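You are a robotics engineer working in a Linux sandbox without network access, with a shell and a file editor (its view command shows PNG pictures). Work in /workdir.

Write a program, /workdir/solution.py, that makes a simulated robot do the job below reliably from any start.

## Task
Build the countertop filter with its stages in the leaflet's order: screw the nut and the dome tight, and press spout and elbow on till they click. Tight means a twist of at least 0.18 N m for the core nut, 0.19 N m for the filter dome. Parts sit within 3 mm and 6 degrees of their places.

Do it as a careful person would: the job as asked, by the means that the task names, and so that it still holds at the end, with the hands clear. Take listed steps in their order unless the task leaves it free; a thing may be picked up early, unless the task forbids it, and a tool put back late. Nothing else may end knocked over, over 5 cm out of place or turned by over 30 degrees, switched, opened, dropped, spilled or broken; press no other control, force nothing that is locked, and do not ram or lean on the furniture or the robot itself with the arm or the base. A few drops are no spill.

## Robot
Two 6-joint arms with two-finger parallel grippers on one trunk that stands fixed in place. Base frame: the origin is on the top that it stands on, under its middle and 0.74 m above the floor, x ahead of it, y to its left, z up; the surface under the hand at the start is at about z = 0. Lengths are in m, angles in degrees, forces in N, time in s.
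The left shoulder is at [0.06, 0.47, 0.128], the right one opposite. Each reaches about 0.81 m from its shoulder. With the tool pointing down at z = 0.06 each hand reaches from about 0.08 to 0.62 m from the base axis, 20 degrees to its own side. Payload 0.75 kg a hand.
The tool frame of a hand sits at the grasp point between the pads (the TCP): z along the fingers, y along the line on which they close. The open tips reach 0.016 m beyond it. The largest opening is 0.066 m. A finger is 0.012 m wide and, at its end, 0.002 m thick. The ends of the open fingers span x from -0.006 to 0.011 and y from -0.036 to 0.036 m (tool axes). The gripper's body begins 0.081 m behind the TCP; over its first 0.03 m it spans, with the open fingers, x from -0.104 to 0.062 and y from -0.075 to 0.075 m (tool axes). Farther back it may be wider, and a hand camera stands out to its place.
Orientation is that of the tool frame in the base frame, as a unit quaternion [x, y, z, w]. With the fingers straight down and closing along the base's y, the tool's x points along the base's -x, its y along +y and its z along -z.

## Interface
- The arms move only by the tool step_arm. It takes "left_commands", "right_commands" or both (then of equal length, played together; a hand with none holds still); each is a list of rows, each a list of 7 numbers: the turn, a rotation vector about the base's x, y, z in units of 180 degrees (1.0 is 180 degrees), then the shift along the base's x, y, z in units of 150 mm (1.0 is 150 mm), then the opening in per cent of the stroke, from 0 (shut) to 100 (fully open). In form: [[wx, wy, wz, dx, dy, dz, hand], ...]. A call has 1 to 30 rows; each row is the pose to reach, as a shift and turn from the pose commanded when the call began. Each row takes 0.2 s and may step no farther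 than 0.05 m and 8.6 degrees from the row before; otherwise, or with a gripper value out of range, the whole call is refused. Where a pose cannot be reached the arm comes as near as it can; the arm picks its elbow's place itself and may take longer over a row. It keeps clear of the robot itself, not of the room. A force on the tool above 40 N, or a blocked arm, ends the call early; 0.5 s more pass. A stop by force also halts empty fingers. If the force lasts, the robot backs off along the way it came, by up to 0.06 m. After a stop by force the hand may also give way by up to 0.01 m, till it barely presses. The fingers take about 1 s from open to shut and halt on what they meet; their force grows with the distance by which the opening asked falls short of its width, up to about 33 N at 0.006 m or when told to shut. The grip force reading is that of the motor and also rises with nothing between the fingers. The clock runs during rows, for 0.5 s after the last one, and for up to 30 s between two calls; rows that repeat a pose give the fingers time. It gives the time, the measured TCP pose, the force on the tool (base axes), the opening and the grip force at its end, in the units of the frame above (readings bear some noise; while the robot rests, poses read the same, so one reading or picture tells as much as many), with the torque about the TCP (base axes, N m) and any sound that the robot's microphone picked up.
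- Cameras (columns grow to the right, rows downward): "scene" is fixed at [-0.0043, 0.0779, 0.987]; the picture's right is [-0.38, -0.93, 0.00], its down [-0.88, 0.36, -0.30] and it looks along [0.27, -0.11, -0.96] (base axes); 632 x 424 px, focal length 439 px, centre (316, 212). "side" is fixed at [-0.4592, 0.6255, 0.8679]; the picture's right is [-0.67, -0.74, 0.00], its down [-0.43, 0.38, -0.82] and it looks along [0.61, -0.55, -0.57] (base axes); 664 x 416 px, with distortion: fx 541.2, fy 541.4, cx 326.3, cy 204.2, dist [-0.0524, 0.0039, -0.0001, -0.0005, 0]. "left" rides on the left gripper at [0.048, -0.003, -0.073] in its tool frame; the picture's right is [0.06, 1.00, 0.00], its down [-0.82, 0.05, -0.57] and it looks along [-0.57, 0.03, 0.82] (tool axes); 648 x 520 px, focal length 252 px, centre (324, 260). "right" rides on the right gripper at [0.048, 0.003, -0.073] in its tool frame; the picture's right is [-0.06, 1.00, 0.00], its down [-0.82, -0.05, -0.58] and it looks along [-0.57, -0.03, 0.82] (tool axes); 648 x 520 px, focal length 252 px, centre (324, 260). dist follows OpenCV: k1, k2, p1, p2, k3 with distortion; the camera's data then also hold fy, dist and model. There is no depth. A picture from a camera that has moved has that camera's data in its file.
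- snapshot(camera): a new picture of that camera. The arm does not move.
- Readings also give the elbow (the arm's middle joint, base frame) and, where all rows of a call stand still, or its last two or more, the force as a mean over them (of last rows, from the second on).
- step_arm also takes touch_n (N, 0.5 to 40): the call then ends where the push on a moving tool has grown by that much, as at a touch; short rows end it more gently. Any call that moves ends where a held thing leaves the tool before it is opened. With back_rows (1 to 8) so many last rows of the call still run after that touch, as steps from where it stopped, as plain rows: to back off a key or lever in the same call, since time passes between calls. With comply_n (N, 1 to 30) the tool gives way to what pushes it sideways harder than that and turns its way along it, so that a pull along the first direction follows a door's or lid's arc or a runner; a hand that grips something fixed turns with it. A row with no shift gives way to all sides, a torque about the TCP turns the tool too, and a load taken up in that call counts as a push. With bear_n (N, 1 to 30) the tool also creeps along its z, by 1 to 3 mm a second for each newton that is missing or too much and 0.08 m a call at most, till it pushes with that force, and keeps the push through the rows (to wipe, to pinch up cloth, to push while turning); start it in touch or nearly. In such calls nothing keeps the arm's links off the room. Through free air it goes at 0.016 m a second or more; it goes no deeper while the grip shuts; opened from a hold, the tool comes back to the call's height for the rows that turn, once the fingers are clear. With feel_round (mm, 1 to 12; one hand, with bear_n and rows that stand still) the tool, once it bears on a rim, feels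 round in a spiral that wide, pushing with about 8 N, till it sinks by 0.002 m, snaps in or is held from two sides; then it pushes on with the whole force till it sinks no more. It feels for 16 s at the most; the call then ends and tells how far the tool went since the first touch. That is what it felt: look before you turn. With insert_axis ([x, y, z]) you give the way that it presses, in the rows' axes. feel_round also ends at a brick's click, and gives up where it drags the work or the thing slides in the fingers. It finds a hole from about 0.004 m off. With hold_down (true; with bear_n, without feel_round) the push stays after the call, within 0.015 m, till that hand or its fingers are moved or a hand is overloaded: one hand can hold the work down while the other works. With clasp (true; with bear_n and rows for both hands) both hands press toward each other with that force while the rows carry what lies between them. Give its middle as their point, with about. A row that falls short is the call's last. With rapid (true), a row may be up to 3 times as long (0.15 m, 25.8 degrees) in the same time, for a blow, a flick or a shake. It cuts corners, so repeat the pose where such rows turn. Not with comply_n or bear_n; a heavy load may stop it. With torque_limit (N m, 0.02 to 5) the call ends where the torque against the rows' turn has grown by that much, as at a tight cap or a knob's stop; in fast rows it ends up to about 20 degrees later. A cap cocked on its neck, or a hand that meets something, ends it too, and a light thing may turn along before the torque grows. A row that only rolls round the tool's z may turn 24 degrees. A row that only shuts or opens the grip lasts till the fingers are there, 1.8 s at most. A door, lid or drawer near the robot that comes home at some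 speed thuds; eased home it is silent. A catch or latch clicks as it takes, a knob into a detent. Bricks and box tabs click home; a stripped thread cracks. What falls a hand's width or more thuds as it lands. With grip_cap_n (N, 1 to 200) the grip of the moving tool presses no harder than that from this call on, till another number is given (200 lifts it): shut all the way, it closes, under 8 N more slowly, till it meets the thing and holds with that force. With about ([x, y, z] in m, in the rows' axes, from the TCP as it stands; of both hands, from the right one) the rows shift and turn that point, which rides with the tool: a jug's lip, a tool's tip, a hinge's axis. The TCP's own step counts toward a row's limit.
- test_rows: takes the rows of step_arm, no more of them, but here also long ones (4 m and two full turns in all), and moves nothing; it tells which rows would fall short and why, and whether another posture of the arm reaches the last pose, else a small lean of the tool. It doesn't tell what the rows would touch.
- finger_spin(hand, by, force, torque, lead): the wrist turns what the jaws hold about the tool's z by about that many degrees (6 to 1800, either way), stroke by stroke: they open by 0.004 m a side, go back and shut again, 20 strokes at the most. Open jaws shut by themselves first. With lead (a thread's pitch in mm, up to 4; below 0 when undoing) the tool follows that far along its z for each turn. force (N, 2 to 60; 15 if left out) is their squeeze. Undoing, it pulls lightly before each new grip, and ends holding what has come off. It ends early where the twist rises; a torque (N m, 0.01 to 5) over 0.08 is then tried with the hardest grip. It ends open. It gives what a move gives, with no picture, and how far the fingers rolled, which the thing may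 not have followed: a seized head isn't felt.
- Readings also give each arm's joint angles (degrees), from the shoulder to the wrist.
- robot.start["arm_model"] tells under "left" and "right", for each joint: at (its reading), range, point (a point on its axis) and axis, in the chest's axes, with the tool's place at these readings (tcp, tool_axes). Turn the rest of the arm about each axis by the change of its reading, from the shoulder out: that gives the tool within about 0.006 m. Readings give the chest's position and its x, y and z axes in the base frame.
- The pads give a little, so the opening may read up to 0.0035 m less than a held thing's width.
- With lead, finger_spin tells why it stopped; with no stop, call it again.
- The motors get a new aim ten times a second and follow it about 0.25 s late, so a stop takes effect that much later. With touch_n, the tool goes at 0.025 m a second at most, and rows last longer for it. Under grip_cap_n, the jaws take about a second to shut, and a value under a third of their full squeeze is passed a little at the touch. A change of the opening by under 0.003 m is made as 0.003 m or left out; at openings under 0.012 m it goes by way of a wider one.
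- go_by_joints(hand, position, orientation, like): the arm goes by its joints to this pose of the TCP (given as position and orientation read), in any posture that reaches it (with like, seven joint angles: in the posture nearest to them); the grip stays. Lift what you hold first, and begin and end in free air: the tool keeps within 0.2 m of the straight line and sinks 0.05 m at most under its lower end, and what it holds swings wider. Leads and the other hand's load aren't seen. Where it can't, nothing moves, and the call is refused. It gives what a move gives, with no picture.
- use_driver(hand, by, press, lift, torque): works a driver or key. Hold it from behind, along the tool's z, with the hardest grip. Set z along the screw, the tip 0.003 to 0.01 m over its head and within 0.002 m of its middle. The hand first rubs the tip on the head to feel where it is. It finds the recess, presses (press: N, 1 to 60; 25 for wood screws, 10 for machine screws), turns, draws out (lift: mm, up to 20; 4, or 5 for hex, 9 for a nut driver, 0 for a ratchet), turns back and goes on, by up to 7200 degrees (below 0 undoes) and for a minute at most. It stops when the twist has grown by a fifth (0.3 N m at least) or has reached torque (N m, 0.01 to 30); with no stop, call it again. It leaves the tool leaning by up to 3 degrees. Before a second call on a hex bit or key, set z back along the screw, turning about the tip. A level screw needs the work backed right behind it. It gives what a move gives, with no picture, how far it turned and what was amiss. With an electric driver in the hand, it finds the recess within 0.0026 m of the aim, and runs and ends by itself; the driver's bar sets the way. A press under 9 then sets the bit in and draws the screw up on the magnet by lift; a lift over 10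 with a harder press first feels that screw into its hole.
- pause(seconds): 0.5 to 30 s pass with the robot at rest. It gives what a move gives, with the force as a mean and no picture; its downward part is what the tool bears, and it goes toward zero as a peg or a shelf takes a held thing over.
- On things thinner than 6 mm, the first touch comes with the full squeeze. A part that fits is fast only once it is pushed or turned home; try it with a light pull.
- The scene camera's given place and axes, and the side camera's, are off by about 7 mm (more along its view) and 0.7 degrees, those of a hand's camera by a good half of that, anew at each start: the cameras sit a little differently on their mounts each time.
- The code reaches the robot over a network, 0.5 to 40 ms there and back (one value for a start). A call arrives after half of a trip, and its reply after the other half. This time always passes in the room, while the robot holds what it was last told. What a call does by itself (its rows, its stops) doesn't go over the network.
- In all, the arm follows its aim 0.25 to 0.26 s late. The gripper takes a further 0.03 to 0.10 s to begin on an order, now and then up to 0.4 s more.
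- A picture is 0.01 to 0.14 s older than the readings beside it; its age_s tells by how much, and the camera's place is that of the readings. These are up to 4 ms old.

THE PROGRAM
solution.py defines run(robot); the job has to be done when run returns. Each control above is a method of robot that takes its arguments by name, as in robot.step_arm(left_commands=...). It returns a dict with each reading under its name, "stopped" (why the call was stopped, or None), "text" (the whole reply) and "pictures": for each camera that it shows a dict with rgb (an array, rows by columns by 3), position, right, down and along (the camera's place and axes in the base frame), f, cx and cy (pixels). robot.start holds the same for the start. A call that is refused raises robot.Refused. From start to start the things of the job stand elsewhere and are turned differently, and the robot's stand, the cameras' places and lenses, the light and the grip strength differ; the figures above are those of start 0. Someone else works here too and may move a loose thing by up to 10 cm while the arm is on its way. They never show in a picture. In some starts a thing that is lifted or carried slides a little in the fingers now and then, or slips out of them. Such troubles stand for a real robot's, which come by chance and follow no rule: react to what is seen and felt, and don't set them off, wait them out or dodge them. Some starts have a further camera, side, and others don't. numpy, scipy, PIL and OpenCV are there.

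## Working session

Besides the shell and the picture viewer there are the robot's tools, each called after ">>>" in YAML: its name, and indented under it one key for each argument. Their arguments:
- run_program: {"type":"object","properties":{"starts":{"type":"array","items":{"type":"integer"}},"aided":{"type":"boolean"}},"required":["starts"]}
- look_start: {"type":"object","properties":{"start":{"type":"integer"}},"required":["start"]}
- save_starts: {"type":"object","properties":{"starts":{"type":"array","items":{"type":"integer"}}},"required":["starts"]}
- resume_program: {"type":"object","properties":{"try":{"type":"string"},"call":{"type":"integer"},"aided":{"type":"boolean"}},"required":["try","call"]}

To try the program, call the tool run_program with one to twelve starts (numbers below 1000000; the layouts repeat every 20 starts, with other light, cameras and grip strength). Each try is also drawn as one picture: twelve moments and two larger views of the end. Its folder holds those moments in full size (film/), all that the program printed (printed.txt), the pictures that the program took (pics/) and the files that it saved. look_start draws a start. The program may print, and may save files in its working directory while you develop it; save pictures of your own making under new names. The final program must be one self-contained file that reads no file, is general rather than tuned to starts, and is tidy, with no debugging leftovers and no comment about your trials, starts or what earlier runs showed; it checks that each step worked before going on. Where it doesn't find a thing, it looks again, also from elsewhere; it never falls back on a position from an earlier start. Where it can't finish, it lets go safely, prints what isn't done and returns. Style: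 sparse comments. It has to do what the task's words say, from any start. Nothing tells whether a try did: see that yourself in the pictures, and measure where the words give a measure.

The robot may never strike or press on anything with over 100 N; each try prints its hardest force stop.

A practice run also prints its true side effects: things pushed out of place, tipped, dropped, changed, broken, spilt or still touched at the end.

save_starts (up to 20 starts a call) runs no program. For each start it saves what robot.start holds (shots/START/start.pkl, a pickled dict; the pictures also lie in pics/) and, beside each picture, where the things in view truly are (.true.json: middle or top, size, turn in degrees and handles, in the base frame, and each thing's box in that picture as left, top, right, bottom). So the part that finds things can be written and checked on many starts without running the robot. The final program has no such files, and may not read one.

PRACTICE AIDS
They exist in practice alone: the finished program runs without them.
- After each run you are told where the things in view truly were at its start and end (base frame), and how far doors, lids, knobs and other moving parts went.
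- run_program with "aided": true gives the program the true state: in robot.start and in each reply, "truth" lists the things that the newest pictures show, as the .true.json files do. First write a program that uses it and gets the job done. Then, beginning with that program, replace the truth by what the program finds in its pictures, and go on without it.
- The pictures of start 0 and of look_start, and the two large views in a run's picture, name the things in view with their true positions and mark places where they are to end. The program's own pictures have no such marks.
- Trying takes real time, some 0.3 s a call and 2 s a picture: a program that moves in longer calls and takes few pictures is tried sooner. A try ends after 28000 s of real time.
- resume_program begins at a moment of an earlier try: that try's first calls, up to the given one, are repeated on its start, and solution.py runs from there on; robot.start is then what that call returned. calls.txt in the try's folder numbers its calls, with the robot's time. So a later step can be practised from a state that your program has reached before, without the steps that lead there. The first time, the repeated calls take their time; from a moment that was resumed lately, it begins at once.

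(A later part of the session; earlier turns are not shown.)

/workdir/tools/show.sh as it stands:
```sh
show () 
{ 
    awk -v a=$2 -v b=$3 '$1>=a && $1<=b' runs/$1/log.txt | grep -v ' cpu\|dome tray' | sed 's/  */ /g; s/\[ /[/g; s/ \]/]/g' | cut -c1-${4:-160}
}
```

View /workdir/v/a.png

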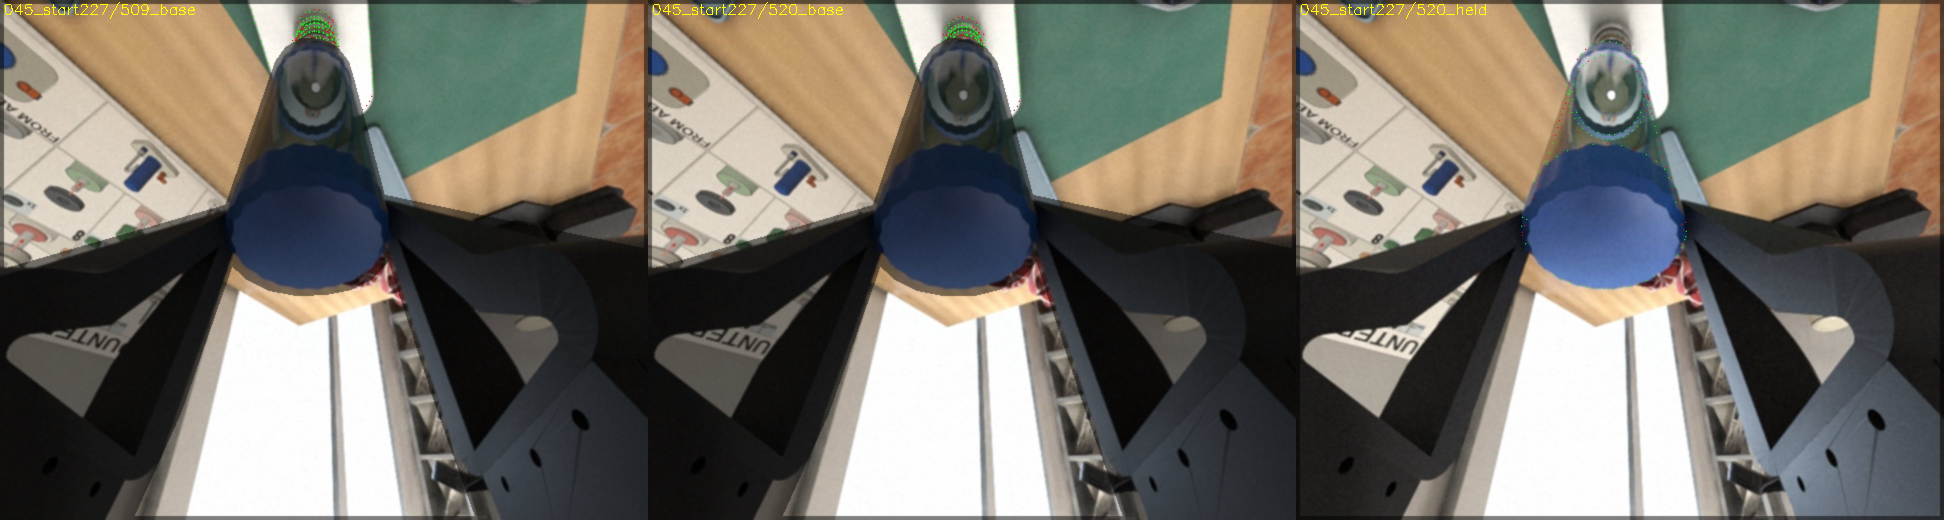

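```bash
cd /workdir && . tools/show.sh; show 045_start227 495 600 170
```

```text
495 742.7 settle 2 [-0.53 0.09 -0.76] [0.03 -0.22 -0.15]
495 742.7 lower 19.94 push 1.0 [-0.53 0.09] [0.03 -0.22 -0.15] [7. 5. 1.4] 65.80
496 744.0 lower 10.60 push -0.1 [0.75 0.06] [-0.08 0.18 0.17] [1.3 -0.7 3.6] 65.80
497 745.4 lower 2.82 push 1.2 [-0.45 0.65] [0.26 -0.29 0.17] [-0.3 0.1 2.6] 65.80
498 746.5 lower 0.58 push 0.6 [-0.07 0.8] [-0.13 0.04 0.06] [7. 4.7 0.8] 65.80
498 746.5 settle 0 [-0.07 0.8 -0.58] [-0.13 0.04 0.06]
499 748.1 gripped 56.70 17.30
500 749.4 travel right [187.74 -82.04 341.11] margin 1.5 [24.67 16.76] 19
502 754.0 held q 0.81 n 150 c 0.50 [-1.23 -0.79 0.27] tilt [0.53 0.69] yaw -2.1 turned [-0.7 0.52 -2.11]
502 754.0 base q 1.00 n 53 c 0.29 [217.93 -41.62 0.09] tilt [0.05 0.07] yaw -111.0 moved [0.65 0.22 0.09]
502 754.0 misplaced [50.42 178.43 1.19]
508 761.4 settle 5 [-1.33 0.92 -0.21] [0.12 0.23 -0.03]
509 761.4 held q 0.81 n 149 c 0.48 [0.05 0.26 0.09] tilt [0. 0.46] yaw -1.6 turned [-0.46 -0. -1.6]
509 761.4 base q 0.77 n 285 c 0.21 [216.7 -46.13 0.14] tilt [-0.55 0.06] yaw -110.8 moved [-1.4 -4.74 0.05]
509 761.4 misplaced [5.94 170.01 0.31]
512 765.2 settle 3 [0.48 -0.62 0.23] [0.24 0.24 -0.21]
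513 765.2 held q 0.83 n 150 c 0.48 [-0.31 0.06 0.16] tilt [0.1 -0.65] yaw 2.3 turned [0.65 0.09 2.33]
513 765.2 base q 0.81 n 209 c 0.25 [216.49 -46.41 0.14] tilt [-0.78 0.06] yaw -110.7 moved [1.42 -0.46 0.01]
513 765.2 misplaced [1.22 169.65 0.39]
514 767.0 settle 1 [-0.37 -0.4 0.38] [0.48 0.11 -0.05]
515 767.0 held q 0.83 n 150 c 0.50 [0.21 -0.29 -0.2] tilt [-0.05 0.75] yaw -1.9 turned [-0.75 -0.06 -1.86]
515 767.0 base q 0.63 n 167 c 0.28 [216.63 -46.7 0.1] tilt [-0.24 0.06] yaw -110.7 moved [2.44 -0.47 -0.03]
515 767.0 misplaced [1.65 169.55 0.34]
519 772.9 settle 4 [-0.53 -0.48 0.26] [0.05 -0.06 0.02]
520 772.9 held q 0.81 n 150 c 0.48 [0.21 0.1 -0.15] tilt [-0.07 0.06] yaw -1.0 turned [-0.05 -0.07 -1.]
520 772.9 base q 0.83 n 200 c 0.25 [216.42 -45.74 -0.14] tilt [-0.82 -0.08] yaw -110.9 moved [0.5 0.79 -0.24]
520 772.9 misplaced [2.96 170.08 0.29]
520 772.9 ===== filter dome above
520 772.9 lower 36.08 push 0.3 [-2.14 0.4] [0.16 0.25 0.07] [-0.2 -1.5 -0.4] 56.70
521 775.1 lower 33.04 push 0.7 [2.06 1.81] [0. 0.15 -0.16] [3.8 10.9 6.7] 56.70
522 776.4 lower 28.48 push -0.4 [-0.21 0.82] [0.1 -0.07 0.13] [-0.7 0.9 2.5] 56.70
523 777.8 lower 25.44 push 0.7 [-0.81 -0.93] [-0.15 -0.07 0.06] [3.3 11.6 5.7] 56.70
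524 779.1 lower 20.43 push -2.2 [-0.21 0.35] [-0.05 -0. 0.14] [5.6 10.9 5.6] 56.70
525 780.4 lower 17.01 push 0.4 [0.3 -0.83] [-0.02 0.04 -0.16] [4.7 10.9 4.9] 56.70
526 781.7 lower 15.73 push 1.0 [1.1 0.7] [-0.15 0.25 -0.09] [3.6 10.4 7.2] 56.70
527 783.0 lower 15.66 push 2.9 [0.41 -0.36] [-0.83 0.27 -0.12] [0.9 2.5 12.7] 56.70
528 783.9 lower 15.53 push 7.0 [0.41 -0.47] [-0.53 0.02 -0.15] [-3.8 -6.4 4.7] 56.70
528 783.9 missed [-0.18 0.89] next [0. -0.5]
536 792.2 settle 5 [0.88 -0.2 -0.31] [-0.08 0.14 -0.24]
536 792.2 lower 21.85 push -0.6 [0.88 -0.2] [-0.08 0.14 -0.24] [4.9 11.7 6.1] 56.70
537 793.5 lower 19.45 push 1.2 [-0.4 0.29] [-0.18 0.2 0.23] [4.1 11. 5.4] 56.70
538 794.9 lower 15.84 push 0.3 [-0.39 0.15] [-0.2 -0.22 0.29] [4.1 11.5 6.5] 56.70
539 796.2 lower 15.64 push 2.7 [0.51 0.85] [-0.58 0.53 -0.02] [3.8 8. 7.9] 56.70
540 797.2 lower 15.58 push 7.6 [-0.48 0.56] [-0.19 0.06 0.05] [-3.3 -8.2 3.8] 56.70
540 797.2 missed [-0.23 -0.09] next [1. -0.5]
543 800.7 settle 1 [0.31 0.64 -0.32] [0.22 -0.26 0.18]
543 800.7 lower 21.90 push 0.2 [0.31 0.64] [0.22 -0.26 0.18] [-3.5 -8.6 -8.6] 56.70
544 802.0 lower 19.47 push 1.1 [-0.99 -0.29] [-0.07 0.25 0.25] [3.5 11.9 6.1] 56.70
545 803.4 lower 15.68 push 0.2 [-0.08 -0.14] [-0.16 0.09 -0.19] [2.8 10.3 3.7] 56.70
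546 804.8 lower 15.51 push 2.9 [0.63 0.67] [-0.51 0.03 -0.31] [3.9 9.4 8.] 56.70
547 805.9 lower 15.40 push 7.9 [0.13 -0.24] [-0.3 -0.12 -0.29] [-3.2 -7.5 3.2] 56.70
547 805.9 missed [1.32 0.09] next [-0.5 -1.5]
550 809.4 settle 1 [0.59 -0.1 -1.17] [0.17 -0.26 -0.34]
550 809.4 lower 22.57 push 1.0 [0.59 -0.1] [0.17 -0.26 -0.34] [-3.6 -10.6 -8.2] 56.70
551 810.7 lower 20.04 push 1.1 [1.09 -0.04] [-0.52 0.04 -0.4] [4.3 11.7 6.7] 56.70
552 812.0 lower 16.32 push 0.2 [-0.09 -0.49] [0.06 0.1 -0.06] [1.7 0.6 2.3] 56.70
553 813.3 lower 15.61 push 2.4 [0.21 0.43] [0.07 0.1 -0.08] [4.1 9.2 6.6] 56.70
554 814.6 lower 15.57 push 2.9 [0.81 0.85] [-0.72 0.32 -0.06] [4.3 7.8 9.4] 56.70
555 815.8 lower 15.67 push 8.1 [0.31 -0.57] [-0.51 0.17 -0.04] [-2.5 -6.7 6.3] 56.70
555 815.8 missed [-0.14 -1.19] next [-1.5 0.]
558 819.5 settle 1 [-0.02 0.73 0.1] [-0.57 -0.01 0.03]
558 819.5 lower 21.57 push -0.1 [-0.02 0.73] [-0.57 -0.01 0.03] [-2.7 -9.5 -8.4] 56.70
559 820.8 lower 17.72 push 0.2 [-0.01 -0.07] [0.32 -0.16 0.03] [-0.8 -3. -0.9] 56.70
560 822.1 lower 15.92 push 1.6 [-0.5 0.41] [-0.48 0.33 -0.02] [5.1 11.7 5.8] 56.70
561 823.5 lower 15.73 push 2.8 [-0.4 0.61] [-0.32 0.28 -0.] [-2.5 -8.4 0.1] 56.70
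562 824.4 lower 15.74 push 7.8 [-0.61 -0.1] [-0.17 0.24 0.01] [-1.5 -7. 4.5] 56.70
562 824.4 missed [-0.07 0.93] next [-2. 0.]
567 829.7 settle 3 [0.27 -0.57 -0.14] [0.41 -0.11 -0.04]
567 829.7 lower 21.88 push 0.1 [0.27 -0.57] [0.41 -0.11 -0.04] [-3.4 -10.9 -8.8] 56.70
568 831.0 lower 19.41 push 1.1 [0.86 -1.43] [-0.11 -0.12 -0.05] [4.8 10.8 6.3] 56.70
569 832.4 lower 16.14 push 0.5 [0.48 1.27] [-0.14 0.11 0.32] [3.8 12.2 6.] 56.70
570 833.7 lower 15.88 push 2.8 [-0.9 0.53] [-0.71 0.18 0.3] [0. 1.3 10.1] 56.70
571 834.8 lower 15.92 push 7.9 [-0.81 0.] [-0.43 0.21 0.14] [-1.6 -7.9 3.7] 56.70
571 834.8 missed [-2.17 -0.87] next [1. -1.5]
578 842.0 settle 5 [-0.69 -0.34 -1.34] [-0.16 -0.22 -0.]
578 842.0 lower 23.26 push 1.0 [-0.69 -0.34] [-0.16 -0.22 -0.] [4.4 11. 6.3] 56.70
579 843.3 lower 19.16 push 1.0 [0.61 -0.81] [-0.22 -0.09 -0.07] [5.2 11.5 6.3] 56.70
580 844.6 lower 16.18 push 0.7 [0.71 0.14] [0.01 0.46 -0.14] [5.4 10.4 6.7] 56.70
581 845.9 lower 15.72 push 2.6 [-0.46 1.62] [-0.23 -0.11 0.13] [0.6 2.7 0.3] 56.70
582 847.0 lower 15.86 push 7.8 [-0.57 0.08] [0.03 -0.09 0.07] [-2. -8.9 3.5] 56.70
582 847.0 missed [1.59 -1.67] next [-1.5 1.]
586 851.5 settle 2 [-0.03 -0.77 -0.1] [0.29 -0.19 0.2]
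586 851.5 TROUBLE the filter dome is held up above its seat
589 855.2 travel right [200.1 -460. 287.9] margin 4.0 [41.57 -43.55] 23
591 860.6 base [217.41 -41.97 -0.01] -109.08 [0.72, 0.73, 0.72] [0.03 -0.03 -0.19]
591 860.6 inlet elbow [254. -391.]
591 860.6 travel right [186.73 -82.81 340.98] margin 3.2 [-41.31 16.52] 21
593 873.5 held q 0.85 n 150 c 0.50 [-0.04 -0.41 -0.2] tilt [1.29 1.42] yaw -5.3 turned [-1.48 1.22 -5.31]
593 873.5 base q 1.00 n 48 c 0.29 [217.98 -41.68 0.09] tilt [0.07 0.09] yaw -110.7 moved [0.57 0.29 0.1]
593 873.5 misplaced [55.08 178.66 1.69]
599 880.7 settle 5 [0.14 2.65 -0.86] [-0.05 -0.11 -0.05]
600 880.7 held q 0.82 n 150 c 0.48 [0.16 -0.03 -0.01] tilt [0.12 1.8] yaw -6.7 turned [-1.81 0.01 -6.69]
600 880.7 base q 0.83 n 257 c 0.20 [216.99 -45.44 -0.06] tilt [-0.69 -0.13] yaw -110.9 moved [-1.19 -4.04 -0.16]
600 880.7 misplaced [3.84 171.23 0.23]
```

```bash
cd /workdir && . tools/show.sh; show 045_start227 600 1010 170 | grep -v "settle\|lower"
```

```text
600 880.7 held q 0.82 n 150 c 0.48 [0.16 -0.03 -0.01] tilt [0.12 1.8] yaw -6.7 turned [-1.81 0.01 -6.69]
600 880.7 base q 0.83 n 257 c 0.20 [216.99 -45.44 -0.06] tilt [-0.69 -0.13] yaw -110.9 moved [-1.19 -4.04 -0.16]
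600 880.7 misplaced [3.84 171.23 0.23]
607 887.1 held q 0.85 n 150 c 0.45 [-0.34 -0.07 0.14] tilt [0.39 2.43] yaw -7.6 turned [-2.45 0.23 -7.57]
607 887.1 base q 0.74 n 228 c 0.24 [215.66 -45.88 -0.3] tilt [-0.42 -0.12] yaw -111.9 moved [0.74 -0.06 -0.22]
607 887.1 misplaced [1.09 171.94 0.1]
610 890.0 held q 0.83 n 150 c 0.43 [-0.07 -0.29 0.22] tilt [0.17 1.77] yaw -5.7 turned [-1.78 0.08 -5.71]
610 890.0 base q 0.73 n 239 c 0.24 [215.93 -46.2 -0.49] tilt [-0.54 -0.16] yaw -111.8 moved [1.53 0.04 -0.19]
610 890.0 misplaced [1.46 170.82 0.25]
614 893.6 held q 0.87 n 151 c 0.44 [0.16 -0.22 -0.11] tilt [0.1 1.56] yaw -5.2 turned [-1.56 0.03 -5.22]
614 893.6 base q 0.76 n 194 c 0.24 [216.13 -46.39 -0.51] tilt [-0.69 0.01] yaw -110.9 moved [1.81 0.3 -0.01]
614 893.6 misplaced [1.45 169. 0.17]
614 893.6 ===== filter dome above
622 904.7 missed [0.57 0.33] next [-0.5 -0.5]
630 914.2 missed [-1.39 -0.23] next [0.5 -1.]
639 924.6 missed [2.06 -1.65] next [0. -0.5]
651 938.1 missed [-0.02 0.27] next [0. -1.5]
658 946.7 missed [-0.62 -0.57] next [0. 1.5]
666 956.2 missed [-0.04 0.01] next [0. 2.]
674 965.9 missed [-1.16 2.89] next [1.5 1.]
677 969.4 TROUBLE the filter dome is held up above its seat
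680 973.1 travel right [200.1 -460. 287.9] margin 4.0 [42.63 -46.4] 23
682 978.5 base [217.35 -41.98 -0.01] -109.24 [0.72, 0.73, 0.72] [0.03 -0.03 -0.19]
682 978.5 inlet elbow [254. -391.]
682 978.5 travel right [186.31 -83.03 340.99] margin 8.3 [-44.61 17.81] 21
684 991.2 held q 0.83 n 152 c 0.49 [0.07 0.32 -0.36] tilt [0.79 1.49] yaw -5.0 turned [-1.52 0.72 -5.]
684 991.2 base q 1.00 n 45 c 0.29 [217.93 -41.8 0.12] tilt [0.05 0.07] yaw -110.8 moved [0.58 0.17 0.13]
684 991.2 misplaced [55.11 175.14 1.96]
691 998.4 held q 0.84 n 151 c 0.47 [0.17 -0.39 -0.03] tilt [0.08 1.07] yaw -3.4 turned [-1.07 0.04 -3.38]
691 998.4 base q 0.77 n 153 c 0.26 [219.23 -40.86 0.02] tilt [0.04 -0.03] yaw -110.8 moved [1.14 0.72 -0.1]
691 998.4 misplaced [3.62 169.43 0.42]
698 1004.8 held q 0.82 n 150 c 0.45 [0.06 -0.09 -0.05] tilt [0.04 1.65] yaw -5.1 turned [-1.65 -0.04 -5.13]
698 1004.8 base q 0.75 n 243 c 0.22 [218.7 -42.11 0.31] tilt [0.18 0.25] yaw -110.8 moved [-0.64 -1.16 0.29]
698 1004.8 misplaced [2.62 168.36 0.07]
703 1009.5 held q 0.85 n 151 c 0.45 [-0.05 -0.03 0.09] tilt [0.1 0.95] yaw -3.1 turned [-0.95 0.08 -3.13]
703 1009.5 base q 0.75 n 211 c 0.26 [218.62 -42.11 0.5] tilt [0.23 0.34] yaw -110.8 moved [-0.61 -0.74 0.2]
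703 1009.5 misplaced [1.33 169.67 0.22]
704 1009.5 held q 0.84 n 151 c 0.47 [-0.09 0.13 -0.09] tilt [0.22 2.06] yaw -6.6 turned [-2.07 0.1 -6.55]
704 1009.5 base q 0.76 n 282 c 0.20 [216.15 -45.69 0.23] tilt [-0.31 -0.1] yaw -112.0 moved [-3.16 -4.58 -0.27]
704 1009.5 misplaced [6.22 170.16 0.22]
704 1009.5 ===== filter dome above
712 1021.6 missed [0.64 -0.09] next [-0.5 0.]
721 1031.8 missed [-0.56 0.34] next [-0.5 -1.]
728 1040.5 missed [0.68 -1.63] next [0. 1.5]
735 1049.4 missed [-0.46 2.68] next [-1.5 -0.5]
743 1059.1 missed [-1.54 -1.04] next [1. 1.]
752 1069.7 missed [0.74 0.25] next [-1.5 1.]
765 1084.1 missed [-0.75 0.45] next [1.5 1.]
769 1088.5 TROUBLE the filter dome is held up above its seat
772 1092.3 travel right [366.02 -270.7 203.95] margin 4.6 [40.83 42.32] 30
784 1111.8 travel right [200.1 -460. 287.9] margin 4.0 [26.06 25.] 16
786 1115.7 base [217.6 -41.87 -0.01] -109.05 [0.73, 0.76, 0.68] [0.03 -0.03 -0.19]
786 1115.7 filter dome [374. -262.]
786 1115.7 inlet elbow [254. -391.]
786 1115.7 travel right [194.16 -115.29 320.91] margin 4.0 [22.61 121.16] 16
788 1127.8 base q 0.89 n 183 c 0.28 [216.97 -41.47 -0.04] tilt [0.07 0.] yaw -110.6 moved [-0.64 0.4 -0.03]
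788 1127.8 (wide search, near had 0.13)
788 1127.8 seated q 0.33 n 67 c 0.10 [227.21 -55.61 105.96] tilt [0. -0.01] yaw -110.6 off [10.25 -14.14 82.] [0.01 0. -0.]
788 1127.8 seek: the filter dome is not to be seen on the base
788 1127.8 travel right [276.3 -137.97 304.24] margin 78.1 [120.99 157.88] 10
790 1131.8 base q 1.00 n 135 c 0.27 [217.38 -41.53 0.48] tilt [-0.2 -0.15] yaw -110.7 moved [0.41 -0.06 0.52]
790 1131.8 (wide search, near had 0.37)
790 1131.8 seated q 0.48 n 69 c 0.06 [215.77 -52.05 -2.4] tilt [-0. -0.] yaw -110.7 off [-1.61 -10.52 -26.87] [0. -0. -0.]
790 1131.8 seek: the filter dome is not to be seen on the base
790 1131.8 travel right [112. -83.11 304.75] margin 4.0 [157.98 13.62] 18
792 1137.3 base q 0.99 n 113 c 0.28 [217.01 -41.65 0.81] tilt [0.07 -0.06] yaw -110.7 moved [-0.37 -0.12 0.34]
792 1137.3 (wide search, near had 0.39)
792 1137.3 seated q 0.55 n 69 c 0.04 [208.64 -28.91 6.] tilt [-0. 0.01] yaw -110.7 off [-8.38 12.74 -18.82] [-0.01 -0. -0.]
792 1137.3 seek: the filter dome is not to be seen on the base
792 1137.3 ===== filter dome
792 1137.3 travel right [343.82 -286.01 283.85] margin 4.0 [11.69 102.46] 12
794 1141.6 spot filter dome q 0.77 n 127 c 0.65 [367.91 -269.56 1.62] tilt [0.26 0.03] yaw -0.0
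794 1141.6 plan filter dome [0 34] 0.00 0.65
794 1141.6 travel right [367.99 -269.59 190.15] margin 4.0 [104.35 9.05] 10
796 1145.8 filter dome q 0.72 n 148 c 0.83 [367.34 -269.88 2.48] tilt [0.44 -0.02] yaw 0.0 moved [-0.57 -0.32 0.86]
803 1153.5 gripped 56.70 19.40
804 1154.8 travel right [193.6 -84.43 341.78] margin 1.9 [28.14 17.88] 19
806 1159.4 held q 0.79 n 150 c 0.52 [-1.39 0.54 0.12] tilt [0.47 0.55] yaw -1.8 turned [-0.56 0.46 -1.79]
806 1159.4 base q 0.98 n 46 c 0.29 [217.91 -41.27 0.42] tilt [0.03 -0.01] yaw -110.6 moved [0.89 0.38 -0.4]
806 1159.4 misplaced [50.56 179.79 0.94]
813 1166.6 held q 0.82 n 150 c 0.50 [-0.58 -0.18 0.56] tilt [0.23 0.73] yaw -2.2 turned [-0.73 0.22 -2.24]
813 1166.6 base q 0.81 n 261 c 0.22 [217.23 -45.94 0.34] tilt [-0.43 -0.13] yaw -110.7 moved [-0.75 -4.64 -0.08]
813 1166.6 misplaced [5.27 169.12 0.42]
819 1172.2 held q 0.79 n 150 c 0.51 [0.25 -0.12 0.04] tilt [-0.09 0.74] yaw -2.5 turned [-0.74 -0.1 -2.46]
819 1172.2 base q 0.86 n 198 c 0.26 [216.61 -46.44 0.08] tilt [-0.5 0.] yaw -110.6 moved [0.63 -0.11 -0.26]
819 1172.2 misplaced [0.68 168.61 0.11]
819 1172.2 ===== filter dome above
827 1183.3 missed [0.57 -0.59] next [-0.5 0.5]
851 1212.0 missed [0.47 0.86] next [-0.5 -0.5]
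861 1224.2 missed [-0.71 0.07] next [0.5 -1.]
868 1232.9 missed [0.16 -2.14] next [1. -0.5]
877 1243.7 missed [0.64 1.] next [1. -0.5]
887 1255.7 missed [-0.23 0.56] next [1. -1.]
897 1267.2 missed [1.1 -0.96] next [-1.5 -0.5]
909 1280.4 missed [-1.43 -0.07] next [2. 0.]
915 1286.7 TROUBLE the filter dome is held up above its seat
918 1292.6 travel right [200.1 -460. 287.9] margin 4.0 [40.88 -43.25] 23
920 1298.0 base [217.99 -41.62 0.07] -108.54 [0.76, 0.75, 0.75] [0.03 -0.03 -0.19]
920 1298.0 inlet elbow [254. -391.]
920 1298.0 travel right [186.61 -81.45 341.28] margin 7.6 [-44.41 16.96] 22
922 1311.5 held q 0.66 n 148 c 0.46 [0. 0.08 -0.99] tilt [-2.36 1.51] yaw -0.2 turned [-1.51 -2.37 -0.21]
922 1311.5 base q 1.00 n 60 c 0.29 [217.99 -41.94 0.13] tilt [0.02 0.06] yaw -110.8 moved [-0. -0.33 0.07]
922 1311.5 misplaced [45.88 177.54 1.61]
927 1317.5 held q 0.75 n 150 c 0.49 [-0.11 0.2 -0.77] tilt [2.38 -0.76] yaw -1.7 turned [0.72 2.39 -1.72]
927 1317.5 base q 0.85 n 60 c 0.28 [218.21 -41.91 0.26] tilt [-0.03 -0.] yaw -110.7 moved [0.16 -0.14 0.12]
927 1317.5 misplaced [6.58 171.11 2.67]
934 1324.1 held q 0.76 n 150 c 0.48 [-0.18 0.03 1.08] tilt [-2.65 0.03] yaw -2.2 turned [0.02 -2.65 -2.17]
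934 1324.1 base q 0.76 n 360 c 0.18 [218.33 -41.89 0.5] tilt [0.06 0.07] yaw -110.7 moved [0.2 0.02 0.24]
934 1324.1 misplaced [9.84 170.41 3.]
937 1326.9 held q 0.74 n 149 c 0.48 [0.02 0. -0.4] tilt [1.21 -0.8] yaw -1.0 turned [0.79 1.22 -0.99]
937 1326.9 base q 0.87 n 91 c 0.28 [218.17 -41.96 0.33] tilt [-0.02 0.02] yaw -110.8 moved [-0.34 -0.27 -0.16]
937 1326.9 misplaced [5.68 170.57 1.81]
939 1328.7 held q 0.71 n 149 c 0.48 [0.08 0.13 -0.02] tilt [-0.21 0.15] yaw -1.1 turned [-0.15 -0.21 -1.08]
939 1328.7 base q 0.76 n 196 c 0.26 [218.33 -41.76 0.66] tilt [-0.24 0.01] yaw -110.7 moved [0.23 0.15 0.33]
939 1328.7 misplaced [1.33 170.55 0.26]
939 1328.7 ===== filter dome above
974 1374.1 missed [-1.16 -1.84] next [0. 0.]
988 1388.3 base q 0.97 n 40 c 0.28 [217.22 -41.24 -0.01] tilt [0. -0.04] yaw -110.3 moved [-0.39 0.48 -0.67]
988 1388.3 seated q 0.93 n 58 c 0.53 [216.78 -42.11 30.77] tilt [-0. -0.] yaw -110.3 off [-0.44 -0.87 6.79] [0. -0. -0.]
1000 1403.8 grip [216.42 -42.13 197.78] tilt [-0.16 -0.08] j5 -165.1 [0.6 1.1 0.3] [0.19, 0.31, 0.05] w 56.7 push 0.0
1001 1405.3 push [216.51 -42.15 197.63] tilt [-0.27 0.12] j5 -165.2 [2.4 8.1 12.] [-0.34, -0.07, -0.03] w 56.7 push 8.9
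1002 1411.2 turned [216.71 -42.39 193.88] tilt [0.5 0.2] j5 164.4 [-1. -1.5 1.7] [-0.05, -0.47, 0.16] w 56.7 push 8.9
1005 1413.0 base q 0.99 n 84 c 0.27 [215.85 -41.62 -0.11] tilt [0.04 -0.08] yaw -110.3 moved [-1.38 -0.38 -0.1]
1005 1413.0 seated q 0.98 n 60 c 0.80 [216.48 -41.98 27.09] tilt [0. -0.] yaw -110.3 off [0.63 -0.36 3.2] [0. 0. 0.]
```

```bash
cd /workdir && cat src/2* src/5*
```

```text
# Colours as log(R/G), log(B/G), log(G), each with its tolerance.
COLOURS = {
    'red': ((0.87, -0.03, 4.5), (0.22, 0.1, 0.6)),
    'white': ((-0.02, -0.01, 5.45), (0.07, 0.08, 0.35)),
    'gold': ((0.15, -0.56, 5.2), (0.09, 0.16, 0.5)),
    'black': ((-0.06, 0.04, 4.25), (0.08, 0.09, 0.4)),
    'pink': ((0.33, -0.03, 4.95), (0.1, 0.08, 0.5)),
    'green': ((-0.35, -0.24, 5.2), (0.11, 0.1, 0.45)),
    'grey': ((-0.08, 0.05, 4.9), (0.07, 0.08, 0.4)),
    'slate': ((-0.17, 0.05, 4.25), (0.1, 0.08, 0.45)),
    'yellow': ((0.14, -1.1, 5.1), (0.12, 0.3, 0.6)),
    'blue': ((-0.55, 0.6, 4.4), (0.28, 0.25, 0.8)),
    'orange': ((0.7, -0.75, 4.6), (0.22, 0.25, 0.6)),
}
WARM, DARK = np.array([0.13, -0.1, 0]), np.array([0, 0, -0.5])


def spokes(axis, count):
    first = unit(np.cross(axis, Y if abs(axis[1]) < 0.9 else X))
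    a = np.linspace(0, 2 * np.pi, count, endpoint=False)[:, None]
    return np.cos(a) * first + np.sin(a) * np.cross(axis, first)


class Shape:
    """What a thing looks like: edges, coloured spots, and cylinders that hide what is behind.

    An edge sample shows while both of its normals face the camera. With a radius, it stands for
    the outline of a round bar along its tangent. The true edges may be off by the roughness.
    """

    def __init__(self, roughness=0.0):
        self.roughness = roughness
        self.edges = np.zeros((0, 13))
        self.spots = {}
        self.solids = []

    def edge(self, points, tangents, radius=0.0, normal=ORIGIN, other=ORIGIN):
        columns = np.broadcast_arrays(points, tangents, normal, other)
        self.edges = np.r_[self.edges, np.c_[np.hstack(columns), np.full(len(points), radius)]]

    def rim(self, centre, radius, count, face=1, wall=0):
        """A level circle, seen from above (or below) and, with wall, only its near or far half."""
        out = spokes(Z, count)
        self.edge(centre + radius * out, np.cross(Z, out), 0.0, face * Z, wall * out)
        return self

    def bar(self, points, radius):
        tangents = unit(np.gradient(points, axis=0))
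        self.edge(points, tangents, radius)
        self.edge(points, -tangents, radius)
        return self

    def paint(self, colour, points, normals):
        spots = np.hstack(np.broadcast_arrays(points, normals))
        self.spots[colour] = np.r_[self.spots.get(colour, np.zeros((0, 6))), spots]

    def lathe(self, profile, count):
        """The outline of a body that is round about z, from its profile: (radius, height) going up."""
        profile = np.array([(0, profile[0][1]), *profile, (0, profile[-1][1])])
        normals, out = unit(np.diff(profile, axis=0))[:, ::-1] * [1, -1], spokes(Z, count)
        faces = [radial * out + axial * Z for radial, axial in normals]
        for (radius, height), below, above in zip(profile[1:], faces, faces[1:]):
            for sign in (1, -1):
                self.edge(radius * out + height * Z, np.cross(Z, out), 0.0, sign * below, -sign * above)
        radius, widest = profile[:, 0].max(), profile[profile[:, 0] == profile[:, 0].max(), 1]
        a, b = widest.min() * Z, widest.max() * Z
        if (along := round(count * (b - a)[2] / radius / 6)) > 1:
            self.bar(np.linspace(a, b, along + 2)[1:-1], radius)
        return self

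    def fill(self, colour, low, high, radius):
        """Makes a cylinder about z solid and paints it."""
        self.paint(colour, high * Z + 0.65 * radius * spokes(Z, 10), Z)
        self.paint(colour, low * Z + 0.65 * radius * spokes(Z, 10), -Z)
        if high - low > 0.4 * radius:
            self.paint(colour, (low + high) / 2 * Z + radius * spokes(Z, 8), spokes(Z, 8))
        self.solids.append((low * Z, high * Z, radius))
        return self

    def add(self, other, pose=np.eye(4)):
        e = other.edges
        turned_columns = [rotate(pose, e[:, k:k + 3]) for k in (3, 6, 9)]
        self.edges = np.r_[self.edges, np.hstack([transform(pose, e[:, :3]), *turned_columns, e[:, 12:]])]
        for colour, spots in other.spots.items():
            self.paint(colour, transform(pose, spots[:, :3]), rotate(pose, spots[:, 3:]))
        self.solids += [(*transform(pose, np.array([a, b])), r) for a, b, r in other.solids]
        return self


def washer_shape(colour, radius, height):
    chamfer, hole = 0.0005, 0.0064
    inner = radius - chamfer
    shape = Shape().lathe([(inner, 0), (radius, chamfer), (radius, height - chamfer), (inner, height)], 48)
    shape.rim(height * Z, inner, 24, wall=1).rim(height * Z, hole, 24).rim(ORIGIN, hole, 12, -1)
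    return shape.fill(colour, 0, height, inner)


def stage_shape(colour):
    shape = Shape().rim(0.0199 * Z, 0.0216, 48).rim(0.0199 * Z, 0.00635, 24).rim(ORIGIN, 0.0216, 42, -1)
    for height in (0, 0.0025, 0.0175):
        shape.rim(height * Z, 0.02195, 36, wall=1)
    return shape.bar(np.linspace(0.005 * Z, 0.015 * Z, 4), 0.0216).fill(colour, 0, 0.0199, 0.0216)


def nut_shape():
    shape = Shape().rim(0.014 * Z, 0.01385, 48).rim(0.014 * Z, 0.0041, 24).rim(0.0042 * Z, 0.01385, 36, wall=1)
    return shape.fill('yellow', 0, 0.014, 0.0135)


SLAB_TOP, BOSS_TOP, STUD_TOP, COLLAR_TOP, NIPPLE_TOP = 0.024, 0.038, 0.164, 0.0294, 0.0433
OUTLET, INLET = np.array([0.062, -0.02, 0]), np.array([-0.062, 0.02, 0])


def base_shape():
    shape, fillet, corner = Shape(), 0.0026, 0.0257
    centres = np.array([[1, 1, 0], [-1, 1, 0], [-1, -1, 0], [1, -1, 0]]) * [0.085 - corner, 0.06 - corner, 0]
    for k, centre in enumerate(centres):
        side = np.linspace(centre, centres[(k + 1) % 4], 14 if k % 2 else 24)
        a = np.radians(90 * k + np.r_[np.linspace(10, 80, 6), np.full(len(side), 90)])
        out = np.c_[np.cos(a), np.sin(a), 0 * a]
        points = np.r_[np.tile(centre, (6, 1)), side] + (corner - fillet) * out
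        shape.edge(points + (SLAB_TOP - fillet) * Z, np.cross(Z, out), fillet, Z, -out)
        shape.edge(points + (0.0022 + fillet) * Z, np.cross(Z, out), fillet, Z, out)
        shape.paint('white', np.array([centre, centre * [0.4, 1.3, 1]]) + SLAB_TOP * Z, Z)
    shape.rim(0.0366 * Z, 0.025, 30)
    shape.rim(SLAB_TOP * Z, 0.025, 30, wall=1)
    shape.bar(np.linspace(0.06 * Z, 0.144 * Z, 16), 0.0058)
    shape.bar(np.linspace(0.151 * Z, 0.161 * Z, 6), 0.0037)
    shape.rim(STUD_TOP * Z, 0.0032, 14, wall=-1)
    shape.solids += [(SLAB_TOP * Z, 0.0366 * Z, 0.025), (BOSS_TOP * Z, 0.147 * Z, 0.0058)]
    for port, colour in ((OUTLET, 'blue'), (INLET, 'orange')):
        shape.rim(port + COLLAR_TOP * Z, 0.0104, 20, wall=-1)
        shape.rim(port + SLAB_TOP * Z, 0.0104, 20, wall=1)
        shape.rim(port + NIPPLE_TOP * Z, 0.0026, 10)
        shape.paint(colour, port + COLLAR_TOP * Z + 0.0075 * spokes(Z, 6), Z)
    return shape


def dome_shape():
    shape = Shape(0.0004).lathe([(0.029, 0), (0.029, 0.0175)], 42).rim(0.0175 * Z, 0.0253, 36)
    shape.paint('blue', 0.009 * Z + 0.029 * spokes(Z, 16), spokes(Z, 16))
    shape.lathe([(0.0289, 0.1448), (0.0289, 0.1592), (0.0254, 0.163)], 42).fill('blue', 0.1448, 0.163, 0.0254)
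    return shape.bar(np.linspace(0.03 * Z, 0.135 * Z, 12), 0.0289)


def cap_shape():
    """The top of the dome, which shows more clearly than its glass."""
    shape = Shape(0.0004).rim(0.1608 * Z, 0.0283, 48).rim(0.1448 * Z, 0.0283, 48, wall=1)
    return shape.fill('blue', 0.1448, 0.1608, 0.0254)


def hook_shape():
    """The top of the spout, which reaches along -y."""
    a = np.radians(np.linspace(0, 180, 24))[:, None]
    bend = 0.1106 * Z + 0.0282 * (np.sin(a) * Z + (np.cos(a) - 1) * Y)
    line = np.r_[bend, np.linspace(bend[-1], bend[-1] * Y + 0.097 * Z, 4)[1:]]
    shape, joints = Shape().bar(line, 0.0046), line[[1, 5, 9, 13, 17, 21, -1]]
    shape.solids = [(a, b, 0.0047) for a, b in zip(joints, joints[1:])]
    return shape


def stem_shape(height):
    """The top of the spout's sleeve, and its tube up to this height."""
    shape = Shape().rim(0.0323 * Z, 0.0097, 36, wall=1).rim(0.0344 * Z, 0.008, 20, wall=1)
    shape.solids = [(0.0344 * Z, height * Z, 0.0047)]
    return shape.bar(np.arange(0.038, height, 0.004)[:, None] * Z, 0.0046)


def foot_shape():
    """The spout below its hook. The blue band shows more truly than the chrome."""
    shape = stem_shape(0.113).rim(0.0027 * Z, 0.00995, 48, wall=1).rim(0.012 * Z, 0.00995, 48, wall=1)
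    shape.paint('blue', 0.0075 * Z + 0.01 * spokes(Z, 12), spokes(Z, 12))
    return shape.bar(np.linspace(0.004 * Z, 0.011 * Z, 6), 0.00995)


def socket_shape(height):
    """The tray's socket, with the spout in it up to this height."""
    shape = stem_shape(height).lathe([(0.014, 0), (0.014, 0.0275)], 36)
    shape.solids.append((ORIGIN, 0.0275 * Z, 0.014))
    shape.paint('slate', 0.013 * Z + 0.014 * spokes(Z, 12), spokes(Z, 12))
    return shape


def elbow_shape():
    """The branch points along -x."""
    shape = Shape().lathe([(0.0076, 0), (0.00975, 0.0032), (0.00975, 0.0324), (0.0078, 0.0345)], 30)
    shape.rim(0.0345 * Z, 0.0078, 16, wall=1).fill('orange', 0, 0.034, 0.009)
    branch = Shape().rim(0.0278 * Z, 0.0047, 14).bar(np.linspace(0.011 * Z, 0.023 * Z, 7), 0.00935)
    for length, radius in ((0.02525, 0.00935), (0.0278, 0.0074)):
        branch.rim(length * Z, radius, 24, 0, 1).rim(length * Z, radius, 24, 1, -1)
        branch.solids.append((ORIGIN, length * Z, radius))
    branch.paint('orange', 0.017 * Z + 0.00935 * spokes(Z, 12), spokes(Z, 12))
    return shape.add(branch, frame(0.0242 * Z) @ turned(Y, -90))


class Part:
    """A part of the filter, in a frame at the middle of its underside.

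    seat: its place on the base. bulk: cylinders that enclose it. width: between the fingers.
    grasps: tool poses in its frame, by lean and yaw. entry: the top of what it goes over.
    rests: the height at which it lies on the tray. top: what shows of it once it is on.
    pitch: that of its thread. turning: the hand's height on it for screwing.
    tube: a frame with z along the tube by which it is held.
    """

    def __init__(self, name, shape, seat, bulk, width, grasps, entry=STUD_TOP, rests=0.004, squeeze=20,
                 top=None, pitch=0.0, turning=0.0, tube=np.eye(4)):
        self.name, self.shape, self.seat, self.bulk, self.width = name, shape, frame(seat), bulk, width
        self.grasps, self.penalty = grasps, np.zeros(grasps.shape[:-2])
        self.entry, self.rests, self.squeeze = entry, rests, squeeze
        self.top, self.pitch, self.turning, self.tube = top or shape, pitch, turning, tube
        self.round, self.level = not seat[:2].any(), seat[2]
        self.points = np.concatenate([centre + radius * spokes(unit(b - a), 8) for a, b, radius in bulk
                                      for centre in np.linspace(a, b, 2 + int(np.linalg.norm(b - a) / 0.02))])
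        self.height = self.points[:, 2].max()

    def allow(self, grasps, penalty):
        """Adds grasps for when the best ones are out of reach."""
        self.grasps, self.penalty = np.r_[self.grasps, grasps], np.r_[self.penalty, np.full(grasps.shape[:-2], penalty)]
        return self


# In the tool frame: the middle of the pads, and the fingers' lowest corner when the hand leans.
PAD, TIP = np.array([0.0025, 0, 0.009]), np.array([0.008, 0, 0.016])
ALL_ROUND = np.arange(0, 360, 10.0)


def grasps(hold, leans, yaws=ALL_ROUND, pad=PAD):
    return pointing(hold, np.array(yaws, float), np.array(leans, float)[:, None]) @ frame(-pad)


def disc(name, shape, radius, height, level, hold, leans, other_leans, pad=PAD, **more):
    part = Part(name, shape, level * Z, [(ORIGIN, height * Z, radius)], 2 * radius,
                grasps(hold * Z, leans, pad=pad), **more)
    return part.allow(grasps(hold * Z, other_leans, pad=pad), 2.0)


SEAL = disc('core seal', washer_shape('red', 0.01885, 0.004), 0.01885, 0.004, BOSS_TOP, 0.0035, [38], [48],
            rests=0.012, squeeze=200)
STAGES = [disc(f'{name} stage', stage_shape(colour), 0.022, 0.02, BOSS_TOP + 0.004 + 0.02 * k, 0.013, [35], [20, 50])
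          for k, (name, colour) in enumerate([('sediment', 'white'), ('alloy', 'gold'), ('carbon', 'black'),
                                              ('mineral', 'pink'), ('stone', 'green')])]
PLATE = disc('pressure plate', washer_shape('grey', 0.0208, 0.008), 0.0208, 0.008, BOSS_TOP + 0.104,
             0.0085, [0, 10], [25, 40], rests=0.012)
NUT = disc('core nut', nut_shape(), 0.0142, 0.014, BOSS_TOP + 0.112, 0.0105, [0], [20, 35], pad=PAD * Z,
           pitch=0.00125, turning=0.021)
DOME = disc('filter dome', dome_shape(), 0.029, 0.163, SLAB_TOP, 0.152, [15, 20, 25, 30, 35], [5, 45],
            top=cap_shape(), pitch=0.003, turning=0.1665)


HOOK = hook_shape()


def spout_grasps(tools, gap_wanted):
    """Those that keep the hand clear of the hook, and the hook out of the camera's view of the sleeve."""
    tools = tools.reshape(-1, 4, 4)
    hand = transform(tools, np.r_[hand_points(0.012), hand_points(0.03)])
    sight = np.linspace(transform(tools, CAMERA), 0.02 * Z, 40, axis=1)
    return tools[(distance(hand, HOOK.solids) > gap_wanted) & (distance(sight, HOOK.solids) > 0.004)]


# The spout's tube slips in the fingers when pushed hard, unless their tips bear on the sleeve.
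BY_FOOT = spout_grasps(grasps(0.0365 * Z, [35, 40, 45, 50, 60], pad=TIP), 0.01)
SPOUT = Part('spout', foot_shape().add(HOOK), OUTLET + COLLAR_TOP * Z,
             [(ORIGIN, 0.034 * Z, 0.01), *foot_shape().add(HOOK).solids], 0.0094, BY_FOOT, NIPPLE_TOP,
             squeeze=200, top=foot_shape())
SPOUT.allow(spout_grasps(grasps(0.06 * Z, [30, 40, 50]), 0.006), 1.5)
SPOUT.allow(spout_grasps(grasps(0.08 * Z, [40, 50]), 0.004), 2.0)
SPOUT.allow(grasps(0.108 * Z, range(-10, 41, 10), [-90])[:, 0], 5.0)

# Held by its branch, the elbow can be reached in more ways, but it tips when pushed hard.
BRANCH = 0.024 * Z
BY_SLEEVE = grasps(BRANCH - 0.002 * X, [-50, -40, -35, -30, 40, 45, 50, 60], [0, 180]).reshape(-1, 4, 4)
BY_BRANCH = np.array([frame(BRANCH - 0.02 * X) @ turned(X, roll) @ grasps(ORIGIN, range(-40, 41, 10), [0, 180])
                      for roll in range(-45, 46, 15)]).reshape(-1, 4, 4)
ELBOW = Part('inlet elbow', elbow_shape(), INLET + COLLAR_TOP * Z,
             [(ORIGIN, 0.034 * Z, 0.01), (BRANCH, BRANCH - 0.028 * X, 0.01)], 0.0196, BY_SLEEVE, NIPPLE_TOP,
             squeeze=200, tube=frame(BRANCH) @ turned(Y, 90))
ELBOW.allow(BY_BRANCH, 1.5)
ON_TOP = grasps(0.034 * Z, [15, 20, 25, 35], pad=TIP)
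PARTS = [SEAL, *STAGES, PLATE, NUT, DOME, SPOUT, ELBOW]

BASE, SOCKET, SOCKETED = base_shape(), socket_shape(0.06), socket_shape(0.11).add(HOOK)
UPPER_SPOUT = Shape().add(HOOK).bar(np.arange(0.04, 0.11, 0.004)[:, None] * Z, 0.0046)
BASE_BULK = [(x * X, x * X + SLAB_TOP * Z, 0.06) for x in (-0.035, 0, 0.035)] + [
    (ORIGIN, BOSS_TOP * Z, 0.025), (ORIGIN, STUD_TOP * Z, 0.006),
    (OUTLET, OUTLET + NIPPLE_TOP * Z, 0.008), (INLET, INLET + NIPPLE_TOP * Z, 0.008)]
TRUNK = [(ORIGIN, 0.05 * Z, 0.05), (ORIGIN, Z, 0.03)]
PEDESTAL = [(ORIGIN, 0.2 * Z, 0.115)]
```

```bash
cd /workdir && cat src/0_dev.txt; cat tools/fits.py; ls tools; ls runs/045_start227 | head -20; ls runs/045_start227 | wc -l
```

```text
import os, pickle, time
np.set_printoptions(precision=2, suppress=True, linewidth=200)
DEV = dict(calls=[], trace=[], n=0, t=0, quiet=False, out='.')
def log(*a):
    with open(DEV['out'] + '/log.txt', 'a') as f:
        print('%3d %5.1f' % (DEV['n'], DEV['t']), *[('%.2f' % x) if isinstance(x, float) else x for x in a], file=f)
def trace(kind, **k): DEV['trace'].append((kind, k))
def note(tag, view, fit, *a):
    log(tag, 'q %.2f n %d c %.2f' % (fit.quality, fit.count, getattr(fit, 'colour', 0)), 1000 * fit.pose[:3, 3], 'tilt', np.degrees(fit.pose[:2, 2]), 'yaw %.1f' % heading(fit.pose[:, 0]), *a)
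    im = np.clip(view.image[..., ::-1], 0, 255).astype(np.uint8).copy(); im[~view.free] //= 2
    im = cv2.resize(im, None, fx=2, fy=2)
    if id(view) in getattr(fit, 'marks', {}):
        for p, o, g in zip(*fit.marks[id(view)]):
            cv2.circle(im, tuple(map(int, (2 * p + 0.5).round())), 1, (0, 255, 0) if abs(o) < 1 and g > 0.034 else (0, 0, 255), -1)
    os.makedirs(DEV['out'] + '/fits', exist_ok=True)
    cv2.imwrite(DEV['out'] + '/fits/%03d_%s.jpg' % (DEV['n'], tag.replace(' ', '_')), im, [1, 85])
class Recorder:
    def __init__(s, robot):
        s.robot, s.start, s.Refused = robot, robot.start, robot.Refused
        s.keep('start', {}, robot.start)
    def keep(s, name, k, r):
        r = dict(r)
        if 'pictures' in r:
            r['pictures'] = {c: dict(p, rgb=cv2.imencode('.png', p['rgb'], [16, 1])[1]) for c, p in r['pictures'].items()}
        with open('calls.pkl', 'ab') as f: pickle.dump((name, k, r), f)
    def __getattr__(s, name):
        def call(**k):
            DEV['n'] += 1
            r = getattr(s.robot, name)(**k); s.keep(name, k, r)
            DEV['t'] = r.get('t', DEV['t']); DEV['truth'] = r.get('truth', DEV.get('truth'))
            usual = ('stops so far', 'left_', 'right_', 'chest', 't:', 'left joints allow', 'right joints allow', 'taken', 'truth')
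            odd = [l for l in r['text'].split('\n') if l and not l.startswith(usual)]
            if odd and name != 'snapshot': log('      >>', name, odd)
            return r
        return call
class _Out(pickle.Pickler):
    def persistent_id(s, o): return o.name if isinstance(o, Part) else None
class _In(pickle.Unpickler):
    def persistent_load(s, n): return next(p for p in PARTS if p.name == n)
def checkpoint(job, tag, **extra):
    log('=====', tag)
    st = dict(job={k: v for k, v in job.__dict__.items() if k not in ('robot', 'arms')}, n=DEV['n'], extra=extra,
              arms={h: {k: v for k, v in a.__dict__.items() if k != 'robot'} for h, a in job.arms.items()})
    with open(DEV['out'] + '/ck_%03d_%s.pkl' % (DEV['n'], tag.replace(' ', '_')), 'wb') as f: _Out(f).dump(st)
def restore(robot, path):
    st = _In(open(path, 'rb')).load(); job = Job.__new__(Job); job.__dict__.update(st['job']); job.robot = robot; job.arms = {}
    for h, d in st['arms'].items():
        a = job.arms[h] = Arm.__new__(Arm); a.__dict__.update(d); a.robot = robot
    DEV['n'] = st['n']; job.__dict__.setdefault('shunned', [])
    return job, st['extra']
def truly(robot, camera, *names):
    r = robot.snapshot(camera=camera)
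    for t in (r.get('truth') or {}).get('things', []) if isinstance(r.get('truth'), dict) else r.get('truth') or []:
        if any(n in t['name'] for n in names): log('   TRUE', t['name'], t['centre'], 'yaw', t.get('yaw'), 'tilt', t.get('tilt'), t.get('foot_top_z'))
    return r
def layout(robot):
    p = np.array(robot.start['left_position'] + robot.start['right_position'])
    T = robot.start['truth']; T = T.get('things', T) if isinstance(T, dict) else T
    b = next(t for t in T if t['name'] == 'filter base')
    import json
    def base(s):
        J = json.load(open('/workdir/shots/%d/pics/000_scene.true.json' % s)); J = J.get('things', J) if isinstance(J, dict) else J
        return next(t for t in J if t['name'] == 'filter base')['centre']
    return int(np.argmin([np.linalg.norm(np.subtract(base(s), b['centre'])) for s in range(20)]))
def tell(arm, tag):
    log(tag, 1000 * arm.tool[:3, 3], 'tilt', np.degrees(arm.tool[:2, 2]), 'j5 %.1f' % arm.joints[5], arm.force, arm.reply[arm.side + '_ft_torque'], 'w %.1f' % (1000 * arm.width), 'push %.1f' % arm.push)
import sys,cv2,numpy as np
# usage: fits.py cols scale x0,y0,x1,y1(orig px) run/name ...
cols,sc=int(sys.argv[1]),float(sys.argv[2]); box=[2*int(v) for v in sys.argv[3].split(',')]
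ims=[]
for a in sys.argv[4:]:
    r,n=a.split('/'); im=cv2.imread(f'/workdir/runs/{r}/fits/{n}.jpg')[box[1]:box[3],box[0]:box[2]]
    im=cv2.resize(im,None,fx=sc/2,fy=sc/2,interpolation=cv2.INTER_AREA if sc<2 else cv2.INTER_CUBIC); cv2.putText(im,a,(3,14),0,0.5,(0,255,255),1); ims.append(im)
while len(ims)%cols: ims.append(0*ims[0])
cv2.imwrite('/workdir/v/a.png',np.vstack([np.hstack(ims[i:i+cols]) for i in range(0,len(ims),cols)]))
abs1.py
abs2.py
an2.py
an2b.py
build.py
c1.py
c2.py
c3.py
c4.py
c5.py
c6.py
c7.py
c8.py
crop.py
dev.py
ed.py
fitlib.py
fits.py
g1.py
g2.py
g3.py
g4.py
g5.py
g6.py
g7.py
g8.py
h1.py
k1.py
k10.py
k11.py
k2.py
k3.py
k4.py
k5.py
k6.py
k7.py
k8.py
k9.py
lagan.py
lint.py
logm.py
mont.py
pert.py
pics.py
reach1.py
s1.py
s2.py
s3.py
s4.py
s5.py
s6.py
shapefit.py
show.sh
sim.py
sp1.py
sp2.py
st1.py
stiff.py
strokes.py
t1.py
t2.py
t3.py
t4.py
t5.py
t6.py
t7.py
tr.py
truth.py
u1.py
u2.py
u3.py
u4.py
vis1.py
w1.py
w2.py
w3.py
w4.py
w5.py
w6.py
w7.py
calls.pkl
calls.txt
ck_018_core_seal.pkl
ck_046_core_seal_above.pkl
ck_088_sediment_stage.pkl
ck_1038_filter_dome_snug.pkl
ck_105_sediment_stage_above.pkl
ck_1061_spout.pkl
ck_1079_spout_above.pkl
ck_1099_spout_loose.pkl
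ck_1133_spout_loose.pkl
ck_1151_inlet_elbow.pkl
ck_1167_inlet_elbow_above.pkl
ck_1177_inlet_elbow_loose.pkl
ck_1192_inlet_elbow_loose.pkl
ck_122_alloy_stage.pkl
ck_158_alloy_stage_above.pkl
ck_174_carbon_stage.pkl
ck_193_carbon_stage_above.pkl
ck_209_mineral_stage.pkl
43
```

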